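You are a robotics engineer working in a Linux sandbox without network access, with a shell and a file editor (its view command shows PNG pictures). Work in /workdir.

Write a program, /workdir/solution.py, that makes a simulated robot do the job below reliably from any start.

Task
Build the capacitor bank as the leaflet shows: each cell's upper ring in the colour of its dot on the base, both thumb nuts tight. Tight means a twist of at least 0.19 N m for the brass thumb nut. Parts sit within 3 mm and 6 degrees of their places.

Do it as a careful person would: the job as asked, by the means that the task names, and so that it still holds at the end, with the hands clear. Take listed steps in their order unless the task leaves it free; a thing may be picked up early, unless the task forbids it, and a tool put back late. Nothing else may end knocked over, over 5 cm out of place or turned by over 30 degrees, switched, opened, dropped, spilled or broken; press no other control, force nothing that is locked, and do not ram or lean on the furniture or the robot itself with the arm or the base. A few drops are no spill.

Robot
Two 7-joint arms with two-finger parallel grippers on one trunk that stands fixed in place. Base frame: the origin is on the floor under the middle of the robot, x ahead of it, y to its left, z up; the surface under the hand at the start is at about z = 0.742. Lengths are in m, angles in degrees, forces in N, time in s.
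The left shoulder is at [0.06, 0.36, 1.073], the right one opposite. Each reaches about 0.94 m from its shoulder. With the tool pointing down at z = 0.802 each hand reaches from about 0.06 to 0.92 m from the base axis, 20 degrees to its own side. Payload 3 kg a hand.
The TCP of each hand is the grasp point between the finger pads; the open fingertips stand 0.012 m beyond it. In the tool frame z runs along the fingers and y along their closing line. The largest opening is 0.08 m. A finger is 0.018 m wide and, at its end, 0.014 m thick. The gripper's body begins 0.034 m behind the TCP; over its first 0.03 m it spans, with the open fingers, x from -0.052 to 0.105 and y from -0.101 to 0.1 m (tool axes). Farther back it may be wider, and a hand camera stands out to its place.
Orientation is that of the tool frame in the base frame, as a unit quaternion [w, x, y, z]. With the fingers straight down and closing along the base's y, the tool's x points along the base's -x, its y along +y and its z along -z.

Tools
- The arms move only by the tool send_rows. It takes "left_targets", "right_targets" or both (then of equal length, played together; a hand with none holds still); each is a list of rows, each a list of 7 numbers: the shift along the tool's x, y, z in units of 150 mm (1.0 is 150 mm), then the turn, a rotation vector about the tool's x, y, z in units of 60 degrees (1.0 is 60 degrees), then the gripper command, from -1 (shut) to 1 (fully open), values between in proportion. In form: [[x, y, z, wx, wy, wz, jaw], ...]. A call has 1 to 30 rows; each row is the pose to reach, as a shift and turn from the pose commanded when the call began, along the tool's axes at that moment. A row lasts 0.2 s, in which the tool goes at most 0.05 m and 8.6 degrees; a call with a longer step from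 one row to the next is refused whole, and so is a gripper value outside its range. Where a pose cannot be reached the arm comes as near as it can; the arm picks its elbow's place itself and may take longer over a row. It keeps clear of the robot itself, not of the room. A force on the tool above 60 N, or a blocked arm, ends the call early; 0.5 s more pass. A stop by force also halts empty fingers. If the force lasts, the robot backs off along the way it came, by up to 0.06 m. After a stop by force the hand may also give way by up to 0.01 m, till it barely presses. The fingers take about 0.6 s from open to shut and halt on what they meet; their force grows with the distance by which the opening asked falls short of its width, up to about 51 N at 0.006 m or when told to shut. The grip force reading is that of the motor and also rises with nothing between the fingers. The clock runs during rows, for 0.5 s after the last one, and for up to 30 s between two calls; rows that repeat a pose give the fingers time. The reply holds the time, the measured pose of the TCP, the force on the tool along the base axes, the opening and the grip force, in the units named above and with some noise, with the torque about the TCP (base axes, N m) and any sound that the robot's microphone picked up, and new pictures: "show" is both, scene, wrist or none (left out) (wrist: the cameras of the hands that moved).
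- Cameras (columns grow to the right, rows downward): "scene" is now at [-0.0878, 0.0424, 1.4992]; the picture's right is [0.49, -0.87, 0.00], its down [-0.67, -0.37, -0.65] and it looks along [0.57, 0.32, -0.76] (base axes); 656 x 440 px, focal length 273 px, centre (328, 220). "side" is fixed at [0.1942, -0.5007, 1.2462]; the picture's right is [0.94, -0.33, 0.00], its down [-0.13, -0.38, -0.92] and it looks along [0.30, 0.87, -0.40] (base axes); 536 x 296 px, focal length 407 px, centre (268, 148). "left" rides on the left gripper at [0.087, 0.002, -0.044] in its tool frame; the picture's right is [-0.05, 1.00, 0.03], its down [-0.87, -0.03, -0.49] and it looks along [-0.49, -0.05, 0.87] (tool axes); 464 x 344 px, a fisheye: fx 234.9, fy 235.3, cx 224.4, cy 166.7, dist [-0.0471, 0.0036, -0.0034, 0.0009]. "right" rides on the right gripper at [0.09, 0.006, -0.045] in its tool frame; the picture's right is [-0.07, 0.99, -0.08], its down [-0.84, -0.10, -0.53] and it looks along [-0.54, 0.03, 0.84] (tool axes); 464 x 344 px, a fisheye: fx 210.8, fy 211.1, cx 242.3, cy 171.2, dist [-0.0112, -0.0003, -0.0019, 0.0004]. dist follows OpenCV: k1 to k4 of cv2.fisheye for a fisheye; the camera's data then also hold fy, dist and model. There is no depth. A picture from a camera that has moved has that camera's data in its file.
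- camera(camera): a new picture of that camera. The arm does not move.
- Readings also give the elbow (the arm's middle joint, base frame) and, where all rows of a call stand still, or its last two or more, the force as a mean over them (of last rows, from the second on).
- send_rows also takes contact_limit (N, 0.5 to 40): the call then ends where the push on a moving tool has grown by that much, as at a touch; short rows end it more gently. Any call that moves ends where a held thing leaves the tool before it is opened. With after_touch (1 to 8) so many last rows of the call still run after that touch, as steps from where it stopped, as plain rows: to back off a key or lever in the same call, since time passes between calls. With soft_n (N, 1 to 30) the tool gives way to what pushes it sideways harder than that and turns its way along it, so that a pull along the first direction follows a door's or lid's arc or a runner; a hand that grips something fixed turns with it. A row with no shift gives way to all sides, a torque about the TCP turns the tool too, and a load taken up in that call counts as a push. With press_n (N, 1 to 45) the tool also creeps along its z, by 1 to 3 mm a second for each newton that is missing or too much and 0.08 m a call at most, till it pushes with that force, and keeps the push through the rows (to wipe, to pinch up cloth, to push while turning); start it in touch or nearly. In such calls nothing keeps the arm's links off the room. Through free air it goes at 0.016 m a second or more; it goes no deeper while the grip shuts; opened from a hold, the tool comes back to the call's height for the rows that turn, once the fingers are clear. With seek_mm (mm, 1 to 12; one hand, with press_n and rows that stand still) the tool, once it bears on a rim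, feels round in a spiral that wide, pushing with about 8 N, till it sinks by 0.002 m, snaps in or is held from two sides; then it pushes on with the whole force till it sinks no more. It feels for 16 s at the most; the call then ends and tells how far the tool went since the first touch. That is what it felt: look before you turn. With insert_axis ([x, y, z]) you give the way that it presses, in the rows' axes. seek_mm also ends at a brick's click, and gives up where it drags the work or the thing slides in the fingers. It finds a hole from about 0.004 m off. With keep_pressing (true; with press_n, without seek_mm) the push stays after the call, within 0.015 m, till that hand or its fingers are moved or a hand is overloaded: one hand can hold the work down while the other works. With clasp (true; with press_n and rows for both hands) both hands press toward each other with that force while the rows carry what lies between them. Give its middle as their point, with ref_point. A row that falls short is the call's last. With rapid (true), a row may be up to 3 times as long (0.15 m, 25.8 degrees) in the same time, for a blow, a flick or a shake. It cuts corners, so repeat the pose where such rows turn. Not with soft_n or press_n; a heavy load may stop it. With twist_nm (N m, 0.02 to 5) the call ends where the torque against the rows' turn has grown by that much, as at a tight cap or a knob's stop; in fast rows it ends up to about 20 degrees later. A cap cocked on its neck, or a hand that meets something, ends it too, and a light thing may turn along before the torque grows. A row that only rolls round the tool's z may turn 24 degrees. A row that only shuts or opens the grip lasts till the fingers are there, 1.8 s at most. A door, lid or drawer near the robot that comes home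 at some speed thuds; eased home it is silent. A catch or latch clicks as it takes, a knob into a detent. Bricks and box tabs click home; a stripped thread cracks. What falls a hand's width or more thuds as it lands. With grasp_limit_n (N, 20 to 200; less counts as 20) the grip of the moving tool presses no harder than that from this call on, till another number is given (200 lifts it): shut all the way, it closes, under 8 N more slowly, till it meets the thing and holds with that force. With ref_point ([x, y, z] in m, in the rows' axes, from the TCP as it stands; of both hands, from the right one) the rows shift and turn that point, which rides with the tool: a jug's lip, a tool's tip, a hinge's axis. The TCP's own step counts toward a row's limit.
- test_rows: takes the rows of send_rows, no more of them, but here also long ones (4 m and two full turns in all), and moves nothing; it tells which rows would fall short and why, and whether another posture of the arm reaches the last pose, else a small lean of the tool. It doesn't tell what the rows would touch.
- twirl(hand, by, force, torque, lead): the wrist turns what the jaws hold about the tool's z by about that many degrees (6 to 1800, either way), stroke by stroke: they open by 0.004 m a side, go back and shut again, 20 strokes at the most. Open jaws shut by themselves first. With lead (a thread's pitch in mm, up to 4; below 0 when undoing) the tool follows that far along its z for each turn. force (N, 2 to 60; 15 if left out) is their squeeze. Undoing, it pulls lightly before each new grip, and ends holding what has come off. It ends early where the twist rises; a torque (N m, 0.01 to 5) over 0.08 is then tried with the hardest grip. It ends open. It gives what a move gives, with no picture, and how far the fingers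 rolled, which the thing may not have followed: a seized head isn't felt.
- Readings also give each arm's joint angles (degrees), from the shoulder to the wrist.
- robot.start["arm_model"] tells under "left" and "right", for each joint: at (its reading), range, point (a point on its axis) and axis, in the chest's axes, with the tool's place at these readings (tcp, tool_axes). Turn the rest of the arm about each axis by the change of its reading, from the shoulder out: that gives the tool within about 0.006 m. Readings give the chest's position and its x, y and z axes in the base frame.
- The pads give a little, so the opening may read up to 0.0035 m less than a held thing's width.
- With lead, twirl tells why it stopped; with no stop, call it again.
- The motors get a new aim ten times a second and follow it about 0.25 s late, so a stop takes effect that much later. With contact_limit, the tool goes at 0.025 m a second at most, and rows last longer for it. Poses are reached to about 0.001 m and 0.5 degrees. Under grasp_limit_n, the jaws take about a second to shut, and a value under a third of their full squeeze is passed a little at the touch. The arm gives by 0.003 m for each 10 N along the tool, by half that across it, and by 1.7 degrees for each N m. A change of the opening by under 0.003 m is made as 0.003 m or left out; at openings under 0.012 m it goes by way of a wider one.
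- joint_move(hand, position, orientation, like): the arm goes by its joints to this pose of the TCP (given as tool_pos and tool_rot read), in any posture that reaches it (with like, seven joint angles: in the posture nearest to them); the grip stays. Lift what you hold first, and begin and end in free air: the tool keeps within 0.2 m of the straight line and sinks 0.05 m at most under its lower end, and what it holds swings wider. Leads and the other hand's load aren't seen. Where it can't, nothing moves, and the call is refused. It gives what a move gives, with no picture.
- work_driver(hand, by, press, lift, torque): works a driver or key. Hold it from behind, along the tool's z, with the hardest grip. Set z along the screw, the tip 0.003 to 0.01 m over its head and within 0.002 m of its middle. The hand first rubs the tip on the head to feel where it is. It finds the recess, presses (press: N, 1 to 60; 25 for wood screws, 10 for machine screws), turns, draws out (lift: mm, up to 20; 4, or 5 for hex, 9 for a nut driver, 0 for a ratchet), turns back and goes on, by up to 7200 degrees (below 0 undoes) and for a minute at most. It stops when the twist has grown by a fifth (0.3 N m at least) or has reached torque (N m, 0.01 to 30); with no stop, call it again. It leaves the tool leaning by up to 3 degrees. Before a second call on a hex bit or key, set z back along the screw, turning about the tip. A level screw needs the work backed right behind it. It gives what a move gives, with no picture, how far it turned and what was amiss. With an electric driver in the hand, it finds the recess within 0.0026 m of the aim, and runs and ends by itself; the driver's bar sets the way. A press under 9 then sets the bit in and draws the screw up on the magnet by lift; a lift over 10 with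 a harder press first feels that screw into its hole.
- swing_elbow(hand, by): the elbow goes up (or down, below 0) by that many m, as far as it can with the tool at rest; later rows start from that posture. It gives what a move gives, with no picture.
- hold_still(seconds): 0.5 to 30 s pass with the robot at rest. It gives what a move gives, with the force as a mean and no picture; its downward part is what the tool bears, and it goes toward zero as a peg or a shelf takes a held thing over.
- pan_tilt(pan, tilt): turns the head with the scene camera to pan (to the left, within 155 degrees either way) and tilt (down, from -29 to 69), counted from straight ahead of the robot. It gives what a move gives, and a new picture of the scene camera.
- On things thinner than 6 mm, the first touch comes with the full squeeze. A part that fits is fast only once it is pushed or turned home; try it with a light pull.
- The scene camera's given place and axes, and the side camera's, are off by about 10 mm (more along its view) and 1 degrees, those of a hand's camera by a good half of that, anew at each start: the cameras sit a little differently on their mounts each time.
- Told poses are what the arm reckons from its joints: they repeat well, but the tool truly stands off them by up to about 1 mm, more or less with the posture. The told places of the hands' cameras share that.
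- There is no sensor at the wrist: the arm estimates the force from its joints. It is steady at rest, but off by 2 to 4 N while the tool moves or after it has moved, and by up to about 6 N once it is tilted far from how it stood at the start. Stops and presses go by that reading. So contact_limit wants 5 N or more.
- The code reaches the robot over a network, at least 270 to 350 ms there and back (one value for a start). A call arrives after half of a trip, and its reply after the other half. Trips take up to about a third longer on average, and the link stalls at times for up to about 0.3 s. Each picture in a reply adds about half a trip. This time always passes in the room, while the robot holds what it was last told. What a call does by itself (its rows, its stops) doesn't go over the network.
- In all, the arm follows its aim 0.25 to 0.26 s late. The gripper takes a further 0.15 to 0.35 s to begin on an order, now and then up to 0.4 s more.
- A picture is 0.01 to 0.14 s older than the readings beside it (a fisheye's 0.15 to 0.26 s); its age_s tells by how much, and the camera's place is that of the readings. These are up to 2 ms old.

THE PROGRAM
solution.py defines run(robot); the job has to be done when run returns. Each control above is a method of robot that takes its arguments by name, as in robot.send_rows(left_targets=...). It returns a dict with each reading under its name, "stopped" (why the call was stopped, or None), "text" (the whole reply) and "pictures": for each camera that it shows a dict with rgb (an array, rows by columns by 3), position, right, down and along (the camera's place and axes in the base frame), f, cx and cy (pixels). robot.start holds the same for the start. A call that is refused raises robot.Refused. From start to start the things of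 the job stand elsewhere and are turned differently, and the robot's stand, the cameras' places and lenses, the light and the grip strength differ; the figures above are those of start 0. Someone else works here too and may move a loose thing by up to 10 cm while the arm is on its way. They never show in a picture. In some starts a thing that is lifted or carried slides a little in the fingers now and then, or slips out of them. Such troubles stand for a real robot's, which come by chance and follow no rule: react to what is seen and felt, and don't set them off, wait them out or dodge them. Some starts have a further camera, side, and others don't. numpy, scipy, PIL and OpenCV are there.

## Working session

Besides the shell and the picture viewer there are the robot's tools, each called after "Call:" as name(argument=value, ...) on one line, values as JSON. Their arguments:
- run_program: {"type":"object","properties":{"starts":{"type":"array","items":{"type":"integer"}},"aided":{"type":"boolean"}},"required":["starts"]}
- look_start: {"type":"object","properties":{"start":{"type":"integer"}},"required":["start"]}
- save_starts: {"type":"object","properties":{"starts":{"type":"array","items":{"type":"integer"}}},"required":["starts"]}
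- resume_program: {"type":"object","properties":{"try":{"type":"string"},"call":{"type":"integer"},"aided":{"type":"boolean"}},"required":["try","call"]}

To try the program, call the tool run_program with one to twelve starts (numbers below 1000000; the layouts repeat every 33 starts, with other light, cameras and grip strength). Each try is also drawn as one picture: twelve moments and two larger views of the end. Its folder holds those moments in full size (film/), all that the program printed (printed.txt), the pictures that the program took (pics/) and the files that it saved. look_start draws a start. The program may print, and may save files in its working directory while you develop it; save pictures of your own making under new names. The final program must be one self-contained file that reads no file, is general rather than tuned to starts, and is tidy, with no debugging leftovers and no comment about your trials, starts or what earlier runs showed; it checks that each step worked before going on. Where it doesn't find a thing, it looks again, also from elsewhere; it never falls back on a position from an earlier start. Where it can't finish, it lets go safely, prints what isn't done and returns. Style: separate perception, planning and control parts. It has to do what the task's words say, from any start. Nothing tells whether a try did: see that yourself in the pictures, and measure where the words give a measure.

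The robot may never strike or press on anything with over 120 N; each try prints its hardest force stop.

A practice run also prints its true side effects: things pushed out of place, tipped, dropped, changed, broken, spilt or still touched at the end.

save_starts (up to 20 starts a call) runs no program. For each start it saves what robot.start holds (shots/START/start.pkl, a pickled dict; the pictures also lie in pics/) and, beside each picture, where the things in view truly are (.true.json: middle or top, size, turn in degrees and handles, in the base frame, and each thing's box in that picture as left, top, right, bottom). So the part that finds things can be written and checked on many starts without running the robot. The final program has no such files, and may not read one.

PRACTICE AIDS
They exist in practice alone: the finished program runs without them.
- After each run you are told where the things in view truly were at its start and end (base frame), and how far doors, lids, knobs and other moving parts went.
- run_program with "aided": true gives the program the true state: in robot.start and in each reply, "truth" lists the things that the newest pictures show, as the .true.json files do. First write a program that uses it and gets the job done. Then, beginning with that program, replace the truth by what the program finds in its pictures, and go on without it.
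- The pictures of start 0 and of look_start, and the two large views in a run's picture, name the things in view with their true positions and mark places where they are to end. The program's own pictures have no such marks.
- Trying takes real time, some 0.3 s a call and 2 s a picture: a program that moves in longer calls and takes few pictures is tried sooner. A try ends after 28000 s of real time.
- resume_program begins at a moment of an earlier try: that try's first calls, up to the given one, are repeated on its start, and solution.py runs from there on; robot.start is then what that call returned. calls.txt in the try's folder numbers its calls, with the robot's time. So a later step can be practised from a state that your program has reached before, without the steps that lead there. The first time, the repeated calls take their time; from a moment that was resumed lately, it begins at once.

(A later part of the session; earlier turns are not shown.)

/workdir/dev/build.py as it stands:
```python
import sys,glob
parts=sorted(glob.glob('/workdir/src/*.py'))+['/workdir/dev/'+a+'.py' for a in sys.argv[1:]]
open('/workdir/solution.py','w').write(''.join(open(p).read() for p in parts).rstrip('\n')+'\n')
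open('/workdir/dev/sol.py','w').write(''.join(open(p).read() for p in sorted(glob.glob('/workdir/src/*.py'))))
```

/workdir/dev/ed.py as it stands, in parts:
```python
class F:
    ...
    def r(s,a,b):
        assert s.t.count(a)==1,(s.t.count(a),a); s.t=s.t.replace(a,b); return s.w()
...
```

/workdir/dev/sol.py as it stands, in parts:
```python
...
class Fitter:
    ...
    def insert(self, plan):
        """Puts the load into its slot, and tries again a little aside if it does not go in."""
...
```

```bash
cd /workdir; grep -v '~' runs/032_start138/out.txt | cut -c1-170 | awk '!/ nip /{print} / nip /{printf "%s/%s/%s ", $3,$4,$6}'
```

```text
left hand: bar to clamp bar
   [0] t=0 cost 0.7 at [461.91 275.02 750.01] tilt 0/0 grip [21.    0.    9.53]
   [7] grip 27.0 27.8 14.0
   [15] DROP bar at [651.2 385.4 865. ]
trouble: dropped in
   [31] bank [-0.1  0.2 -0.9] 0.43 3
left hand: bar to clamp bar
   [31] t=1531 cost 1.6 at [644.59 405.45 843.45] tilt 0/0 grip [21.    0.    9.53]
   [38] grip 27.1 27.8 14.0
   [48] sink [0.4 0.3 8.6] False miss [0.6 8.7 0.2]
   [50] sink [0.1 0.4 0.9] False miss [0.4 1.  0.2]
   [58] clamp bar [0.4 0.  0.1] [0.3 0.3 0. ]
left hand: nut to right thumb nut
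   [58] t=1604 cost 0.0 at [539.89   0.36 752.49] tilt 0/0 grip [ 0.    0.   10.51]
   [65] grip 24.1 25.8 14.0
   [72] DROP nut at [691.6 272.9 877.2]
trouble: dropped in
   [88] bank [-0.  -0.6 -0.4] 0.74 4
left hand: nut to left thumb nut
   [88] t=1661 cost 0.0 at [691.   272.55 858.79] tilt 0/0 grip [ 0.    0.   10.51]
   [95] grip 24.4 25.8 14.0
   [104] sink [-0.7 -0.8  0.4] True miss [1.1 0.5 0.5]
   [112] left thumb nut [ 0.1 -0.   0. ] [-0.1 -0.1 -0. ]
left hand: nut to a free spot
   [112] t=1707 cost 2.3 at [830.61 107.93 752.49] tilt 10/10 grip [ 0.    0.   11.89]
   [120] grip 24.8 25.8 14.0
left hand: nut to right thumb nut
   [127] t=1752 cost 0.1 at [503.48 170.43 752.49] tilt 0/0 grip [ 0.    0.   10.51]
   [134] grip 24.3 25.8 14.0
   [143] sink [-0.2 -0.7  0.3] False miss [ 0.2 -0.2  0.3]
   [151] right thumb nut [0.2 0.  0. ] [-0.1  0.2  0. ]
left hand: turning the right thumb nut
left hand: turning the left thumb nut
3.0/-0.04/-0.0 4.5/-0.01/-0.1 6.8/0.02/-0.1 10.1/-0.02/0.0 15.2/-0.18/0.2 20.0/-0.10/0.2 20.0/0.06/0.2 20.0/0.10/0.2 20.0/0.02/0.2 20.0/-0.05/0.2 20.0/-0.06/0.2 20.0/-0.04/0.2 20.0/0.00/0.2 20.0/0.02/0.2 20.0/-0.04/0.2 20.0/-0.08/0.2 20.0/-0.11/0.2 20.0/0.07/0.2 20.0/-0.11/0.2 20.0/-0.04/0.2 20.0/-0.02/0.2 20.0/-0.06/0.2 20.0/-0.11/0.2 20.0/0.05/0.2 20.0/0.12/0.2 20.0/-0.08/0.2 20.0/0.01/0.2 20.0/-0.02/0.2 20.0/0.13/0.2 20.0/-0.12/0.2 20.0/0.00/0.2 20.0/-0.03/0.2 20.0/0.05/0.2 20.0/0.08/0.2 20.0/0.17/0.2 16.0/-0.04/0.1 19.5/0.21/0.1 14.4/0.02/0.1 20.0/0.25/0.1 8.9/0.07/0.0 13.3/0.23/-0.1 6.8/0.60/1.1 3.7/0.27/5.1 left hand: turning the right thumb nut
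3.0/0.11/0.2 4.5/0.24/0.1 6.8/-0.01/-0.0 10.1/0.11/-0.3 14.3/0.03/0.7 20.0/0.14/0.7 17.0/0.10/0.1 17.8/0.08/0.1 15.9/0.16/0.1 14.7/0.08/-0.1 15.1/-0.10/0.2 20.0/0.15/0.2 20.0/-0.07/0.2 20.0/0.00/0.2 20.0/0.10/0.2 20.0/0.20/0.2 16.3/-0.01/0.4 17.0/0.14/0.1 15.9/0.30/0.2 11.5/0.22/0.2 5.9/0.38/0.2 3.8/0.14/0.1 5.3/0.22/0.1 5.3/0.20/0.1 6.9/0.33/0.1 5.2/0.28/0.0 4.7/0.38/0.1 3.1/0.18/0.3 4.4/0.10/0.2 6.0/0.22/-0.0 8.4/0.35/-0.2 5.9/0.22/-0.4 4.7/0.22/0.2 4.7/0.34/0.5 4.8/0.29/0.5 4.2/0.36/0.4 3.0/0.36/0.6 3.0/0.29/0.8 3.0/0.34/-0.5 3.0/0.36/0.2 3.0/0.40/0.3 the bank is built
cpu 99.6
```

View /workdir/runs/032_start138/film.png

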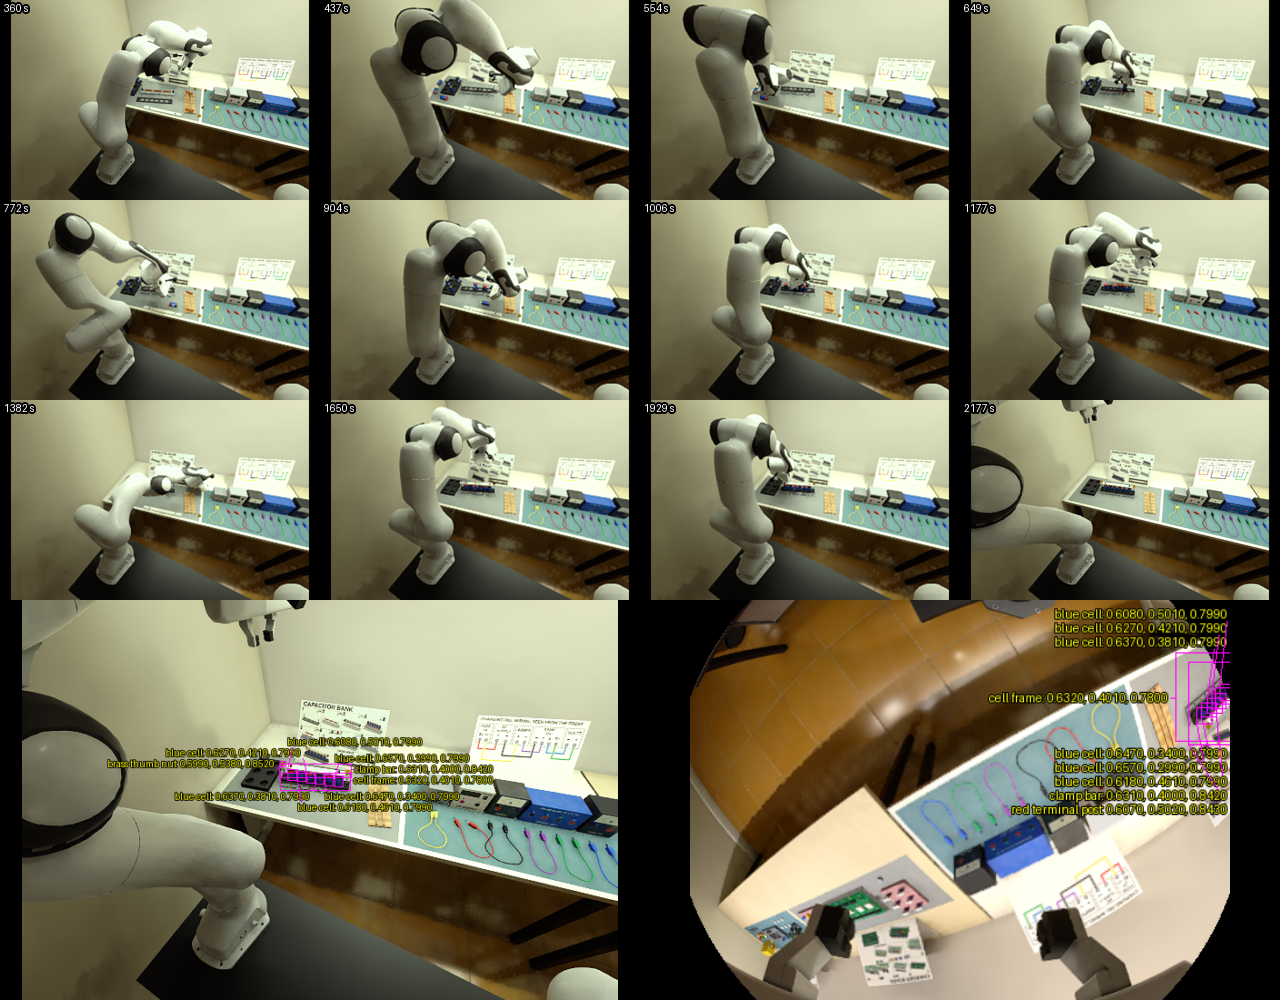

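```bash
cd /workdir && python3 - <<'EOF'
import sys; sys.path.insert(0,'dev')
from ed import F
f=F('j_job')
f.r('''or dragged > 3:
                return True
''','''or dragged > 3:
                print(f"tight: the twist reads {np.mean(twists[-3:]):.2f} N m, the bank turned {dragged:.0f} degrees")
                return True
''')
EOF
cat src/b_shapes.py | head -150; cat src/c_view.py
```

```text
@dataclass
class Solid:
    """A box, or a cylinder about its frame's z, with half sizes along the frame's axes."""
    frame: np.ndarray
    half: tuple
    round: bool = False
    holes: tuple = ()  # (x, y, radius) of bores along z that can be seen through

    def moved(self, frame):
        return Solid(frame @ self.frame, self.half, self.round, self.holes)

    def local(self, points):
        return (points - self.frame[:3, 3]) @ self.frame[:3, :3]

    def distance(self, points):
        local = np.abs(self.local(points))
        if self.round:
            beyond = np.stack([np.hypot(local[..., 0], local[..., 1]) - self.half[0], local[..., 2] - self.half[2]], -1)
        else:
            beyond = local - self.half
        return length(np.maximum(beyond, 0), axis=-1) + np.minimum(beyond.max(-1), 0)

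    def hides(self, eye, points):
        """Which points lie behind this solid as seen from the eye."""
        start, half = self.local(eye), np.maximum(np.array(self.half) - 0.3 * MM, 0)
        way = self.local(points) - start + 1e-12
        a, b = (-half - start) / way, (half - start) / way
        enter, leave = np.minimum(a, b).max(-1), np.minimum(np.maximum(a, b).min(-1), 1)
        if self.round:
            speed = (way[..., :2] ** 2).sum(-1)
            nearest = -(way[..., :2] @ start[:2]) / speed
            chord = np.sqrt(np.maximum(nearest ** 2 - (start[:2] @ start[:2] - half[0] ** 2) / speed, 0))
            enter, leave = np.maximum(enter, nearest - chord), np.minimum(leave, nearest + chord)
        hidden = np.maximum(enter, 0) < leave
        for x, y, radius in self.holes:
            ends = [length(start[:2] + t[..., None] * way[..., :2] - [x, y], axis=-1) for t in (enter, leave)]
            hidden &= np.maximum(*ends) > radius + 0.1 * MM
        return hidden


PAINTS = ["blue", "red", "copper", "brass", "black", "dark", "white"]


class Shape:
    """A thing's surface, sampled for comparison with pictures. It is put together in mm.

    An edge sample holds a point, the edge's direction and the normals of the faces on either side;
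    a marked one shows also where it is no outline. A spot holds a point and its normal, and has a paint.
    """

    def __init__(self, scale=1.0, spacing=2.0, quorum=15):
        self.unit, self.spacing, self.quorum = scale * MM, spacing, quorum  # quorum: the edge samples that have to show
        self.solids, self.edges, self.marked = [], np.zeros((0, 4, 3)), np.zeros(0, bool)
        self.spots, self.paints = np.zeros((0, 2, 3)), np.zeros(0, str)

    def steps(self, start, end, coarse=1):
        count = np.clip(round(length(np.subtract(end, start)) / self.spacing / coarse), 1, 40)
        return np.linspace(start, end, 2 * count + 1)[1::2]

    def add_edges(self, points, direction, one_side, other_side, marked=True):
        rows = np.stack(np.broadcast_arrays(points * self.unit, direction, one_side, other_side), -2).reshape(-1, 4, 3)
        self.edges, self.marked = np.r_[self.edges, rows], np.r_[self.marked, np.full(len(rows), marked)]

    def add_spots(self, points, normals, paint):
        rows = np.stack(np.broadcast_arrays(points * self.unit, normals), -2).reshape(-1, 2, 3)
        self.spots, self.paints = np.r_[self.spots, rows], np.r_[self.paints, np.full(len(rows), paint)]

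    def spokes(self, radius, coarse=1, least=12):
        count = max(least, round(2 * np.pi * radius / self.spacing / coarse))
        angles = np.linspace(0, 2 * np.pi, count, endpoint=False)
        return np.stack([np.cos(angles), np.sin(angles), 0 * angles], -1)

    def turned(self, profile, centre=(0, 0, 0)):
        """Adds a round body: (radius, height, paint of what follows), up its outside and inward on top."""
        corners, paints = np.array([row[:2] for row in profile], float), [row[2] for row in profile]
        normals = unit(np.diff(corners, axis=0) @ [[0, -1], [1, 0]])
        for k, (normal, start, end) in enumerate(zip(normals, corners, corners[1:])):
            if k:
                out, before = self.spokes(start[0]), normals[k - 1]
                self.add_edges(centre + start[0] * out + start[1] * Z, np.cross(Z, out),
                               before[0] * out + before[1] * Z, normal[0] * out + normal[1] * Z,
                               marked=paints[k] != paints[k - 1] or normal @ before < 0.3)
            for radius, height in self.steps(start, end, 2):
                out = self.spokes(radius, 2.5, 8)
                self.add_spots(centre + radius * out + height * Z, normal[0] * out + normal[1] * Z, paints[k])
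            if end[1] > start[1]:
                out, radius = self.spokes(0, least=40), min(start[0], end[0])
                sides = [(normal[0] * out + normal[1] * Z) @ turn(Z, angle) for angle in (-4.5, 4.5)]
                points = np.array([centre + r * out + height * Z for r, height in self.steps(start, end)])
                self.add_edges(points, normal[0] * Z - normal[1] * out, *sides, marked=False)
                self.solids.append(Solid(pose((centre + (start[1] + end[1]) / 2 * Z) * self.unit),
                                         np.array([radius, radius, (end[1] - start[1]) / 2]) * self.unit, True))
        return self

    def plate(self, size, paint, holes=(), chamfer=0.0, centre=(0, 0, 0)):
        """Adds a box with chamfered bores (x, y, radius) along z."""
        half, axes = np.array(size) / 2, np.eye(3)
        for k, one, other in itertools.product(range(3), (-1, 1), (-1, 1)):
            sides = one * axes[k - 1], other * axes[k - 2]
            points = centre + self.steps(*[half * (sum(sides) + end * axes[k]) for end in (-1, 1)])
            self.add_edges(points, axes[k], *sides, marked=paint != "copper")  # on copper a glint hides the edge
        for k, side in itertools.product(range(3), (-1, 1)):
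            points = lattice(*[[side * h] if i == k else self.steps(-h, h, 2)
                               for i, h in enumerate(half)]).reshape(-1, 3)
            for x, y, radius in holes:
                points = points[length(points[:, :2] - [x, y], axis=1) > radius + chamfer + 0.5]
            self.add_spots(centre + points, side * axes[k], paint)
        for (x, y, radius), side in itertools.product(holes, (-1, 1)):
            out, mouth = self.spokes(radius, least=30), np.add(centre, [x, y, side * half[2]])
            slope = unit(side * Z - out)
            self.add_edges(mouth + (radius + chamfer) * out, np.cross(Z, out), side * Z, slope)
            self.add_edges(mouth + radius * out - side * chamfer * Z, np.cross(Z, out), slope, -out, False)
        self.solids.append(Solid(pose(np.array(centre) * self.unit), half * self.unit, False,
                                 np.array(holes) * self.unit))
        return self

    def join(self, other, frame):
        """Adds another shape's edges and solids at a pose."""
        edges = other.edges @ frame[:3, :3].T
        edges[:, 0] += frame[:3, 3]
        self.edges, self.marked = np.r_[self.edges, edges], np.r_[self.marked, other.marked]
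        self.solids += [solid.moved(frame) for solid in other.solids]
        return self

    @cached_property
    def painted_spots(self):
        """Some spots of each paint, and the index of that paint."""
        order = np.random.default_rng(0).permutation(len(self.spots))
        chosen = [(i, k) for k, paint in enumerate(PAINTS) for i in order[self.paints[order] == paint][:60]]
        return self.spots[[i for i, _ in chosen]], np.array([k for _, k in chosen])

    @cached_property
    def balls(self):
        """Points of the surface as balls without a radius, for clearance."""
        points = self.edges[:, 0]
        points = points[np.unique(np.rint(points / (5 * MM)), axis=0, return_index=True)[1]]
        return np.c_[points, np.zeros(len(points))]

    @cached_property
    def top(self):
        """The edge samples and the spots' points of the widest face that looks up."""
        face = self.spots[self.spots[:, 1, 2] > 0.99, 0]
        height = face[np.argmax(length(face[:, :2], axis=1)), 2]
        return self.edges[abs(self.edges[:, 0, 2] - height) < 1e-6], face[abs(face[:, 2] - height) < 1e-6]

    def facing(self, eye):
        """The edge samples that show from a place in the shape's frame, and which of them are outlines."""
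        fronts = np.einsum("nij,nj->ni", self.edges[:, 2:], eye - self.edges[:, 0]) > 0
        shown = (fronts[:, 0] != fronts[:, 1]) | (self.marked & fronts.all(1))
        for solid in self.solids:
# ======================================================================================
# Perception: cameras
# ======================================================================================

GAMMA = 2.2


def ramp(values, start, end):
    return np.clip((values - start) / (end - start), 0, 1)


def sample(image, pixels, method=cv2.INTER_LINEAR):
    flat = np.asarray(pixels, np.float32).reshape(-1, pixels.shape[-2], 2)
    return cv2.remap(image, flat, None, method).reshape(pixels.shape[:-1] + image.shape[2:])


class View:
    """A picture of a hand's fisheye camera, with the place from which it was taken."""

    def __init__(self, picture, eye, opening):
        axes = np.array([picture[k] for k in ("right", "down", "along")], float).T
        self.told = pose(picture["position"], Rotation.from_matrix(axes).as_matrix())
        self.eye, self.opening = eye, opening
        self.drift = np.eye(4)  # by how much the arm misjudges its pose, where the picture tells that
        self.rgb = self.balanced(picture["rgb"].astype(np.float32))
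        self.light = cv2.GaussianBlur(self.rgb ** GAMMA, (0, 0), 0.6)

    @staticmethod
    def balanced(rgb):
        """Takes the colour cast out: most of what lies under the camera is grey or white."""
        pixels = rgb[:230:3, 70:-70:3].reshape(-1, 3)
        pixels = pixels[(pixels.min(1) > 25) & (pixels.max(1) < 245)]
        if len(pixels) < 100:
            return rgb
        tint = np.log(pixels) - np.log(pixels).mean(1, keepdims=True)
        cast = np.median(tint, axis=0)
        for width in (0.2, 0.1):
            cast = np.average(tint, 0, np.exp(-((tint - cast) ** 2).sum(1) / width ** 2) + 1e-9)
        return rgb * np.exp(-cast).astype(np.float32)

    @cached_property
    def paints(self):
        """For each pixel, how much it looks like each of the PAINTS (0 to 255)."""
        hue, depth, value = cv2.split(cv2.cvtColor(self.light ** (1 / GAMMA), cv2.COLOR_RGB2HSV))
        hue, depth = (hue + 60) % 360 - 60, depth * ramp(value, 0, 25)
        value = value / np.median(value[:230, 70:-70])
        glare = 0.35 * ramp(value, 1.3, 1.8) * ramp(hue, 5, 15) * ramp(hue, 80, 65) * ramp(depth, 0.05, 0.12)
        sheen = 0.2 * ramp(value, 2.2, 1.5) * ramp(depth, 0.2, 0.1)
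        maps = [ramp(hue, 203, 215) * ramp(hue, 255, 240) * ramp(depth, 0.25, 0.5),
                ramp(hue, -30, -15) * ramp(hue, 20, 12) * ramp(depth, 0.15, 0.45),
                np.maximum(ramp(hue, 10, 17) * ramp(hue, 38, 28) * ramp(depth, 0.4, 0.7), glare),
                np.maximum(ramp(hue, 26, 35) * ramp(hue, 64, 50) * ramp(depth, 0.15, 0.6), glare),
                np.maximum(ramp(value, 0.95, 0.45) * ramp(depth, 0.75, 0.45), sheen),
                ramp(value, 1.2, 0.4) * ramp(depth, 0.4, 0.2),
                ramp(value, 0.8, 1.5) * ramp(depth, 0.3, 0.15)]
        return (255 * np.dstack(maps)).astype(np.uint8)

    def paint_at(self, points, paint):
        """How much the points look like a paint (an index, or one for each point), and which are in sight."""
        column, row = np.moveaxis(np.clip(np.rint(self.project(points)), 0, self.eye.size - 1).astype(int), -1, 0)
        return self.paints[row, column, paint] / 255, self.eye.free_sight(round(self.opening, 2))[row, column]

    @property
    def frame(self):
        return self.drift @ self.told @ self.eye.correction

    @property
    def place(self):
        return self.frame[:3, 3]

    @property
    def tool(self):
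        return self.drift @ self.told @ inverse(self.eye.told_mount)

    def project(self, points):
        return self.eye.project(carry(inverse(self.frame), points))

    def colours(self, points):
        return sample(self.rgb, self.project(points))

    def shows(self, points, solids=()):
        """Which points lie in the picture and are hidden neither by the hand nor by the solids."""
        seen = self.eye.shows(carry(inverse(self.tool), points), self.opening)
        for solid in solids:
            seen &= ~solid.hides(self.place, points)
        return seen


class Eye:
    """A hand camera's lens and its mount on the tool, which calibrate() corrects."""

    def __init__(self, picture, tool):
        self.focal = np.array([picture["f"], picture["fy"]])
        self.centre = np.array([picture["cx"], picture["cy"]])
        self.bend = np.r_[np.asarray(picture["dist"])[::-1], 1.0]
        self.size = np.array(picture["rgb"].shape[1::-1])
        self.correction = np.eye(4)
        self.told_mount = inverse(tool) @ View(picture, self, MAX_OPENING).told

    @property
    def mount(self):
        return self.told_mount @ self.correction

    def project(self, points):
        radius = np.sqrt(points[..., :1] ** 2 + points[..., 1:2] ** 2) + 1e-12
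        angle = np.minimum(np.arctan2(radius, points[..., 2:]), 1.5)
        return points[..., :2] * (angle * np.polyval(self.bend, angle ** 2) / radius) * self.focal + self.centre

    def rays(self, pixels):
        flat = (np.asarray(pixels, float) - self.centre) / self.focal
        angle = radius = length(flat, axis=-1, keepdims=True) + 1e-12
        for _ in range(8):
            angle = radius / np.polyval(self.bend, angle ** 2)
        return np.concatenate([flat / radius * np.sin(angle), np.cos(angle)], axis=-1)

    def shows(self, points, opening):
        """Which points, given in the tool's frame, can be seen past the palm and the fingers."""
        local = carry(inverse(self.mount), points)
        pixels = self.project(local)
        seen = ((pixels > 4) & (pixels < self.size - 5)).all(-1) & (angle_between(local, Z) < 59)
        for solid in sight_blockers(opening):
            seen &= ~solid.hides(self.mount[:3, 3], points)
        return seen

    @lru_cache(maxsize=None)
    def free_sight(self, opening):
        """Which pixels look past the hand."""
        pixels = lattice(np.arange(0.5, self.size[1], 2), np.arange(0.5, self.size[0], 2))[..., ::-1]
        return np.kron(self.shows(carry(self.mount, self.rays(pixels)), opening), np.ones((2, 2), bool))


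def level_map(view, frame, x_range, y_range, step):
    """The picture redrawn on the x-y plane of a frame: the grid's points and their colours."""
    points = carry(frame, lattice(np.arange(*x_range, step), np.arange(*y_range, step), [0.0])[:, :, 0])
    return points, view.colours(points)


def peaks(score, size, least, count):
    """Indices of the highest local maxima, best first."""
    found = np.argwhere((score == ndimage.maximum_filter(score, size)) & (score > least))
    return found[np.argsort(-score[tuple(found.T)])][:count]
```

```bash
cd /workdir && python3 dev/build.py && python3 dev/final.py write && cp -r src v/src_033 && python3 -c "import solution" && grep -n -i -E "truth|pickle|open\(|debug|trial|run [0-9]|start [0-9]" solution.py; df -h /workdir | tail -1
```

```text
unused run 2550
unused __lt__ 1492
2558 lines; over 120/130/140: [0, 0, 0]
592:        def misses(trial):
594:                                   for view, frame, match in zip(views, into_cameras(trial), matches) if match])
822:    trials = np.c_[seed + rng.normal(size=(250, 3)) * spread[:3], rng.uniform(0, 360, 250), rng.uniform(*tilts, 250)]
824:        trials[:, 2], trials[:, 4] = np.maximum(trials[:, 2], lowest), np.clip(trials[:, 4], *tilts)
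825:        frames = pose(trials[:, :3], turn(Z, trials[:, 3]) @ turn(X, trials[:, 4]))
828:        trials = np.repeat(trials[best], 8, axis=0) + rng.normal(size=(64, 5)) * spread
/dev/vda        252G   18G   64G  22% /
```

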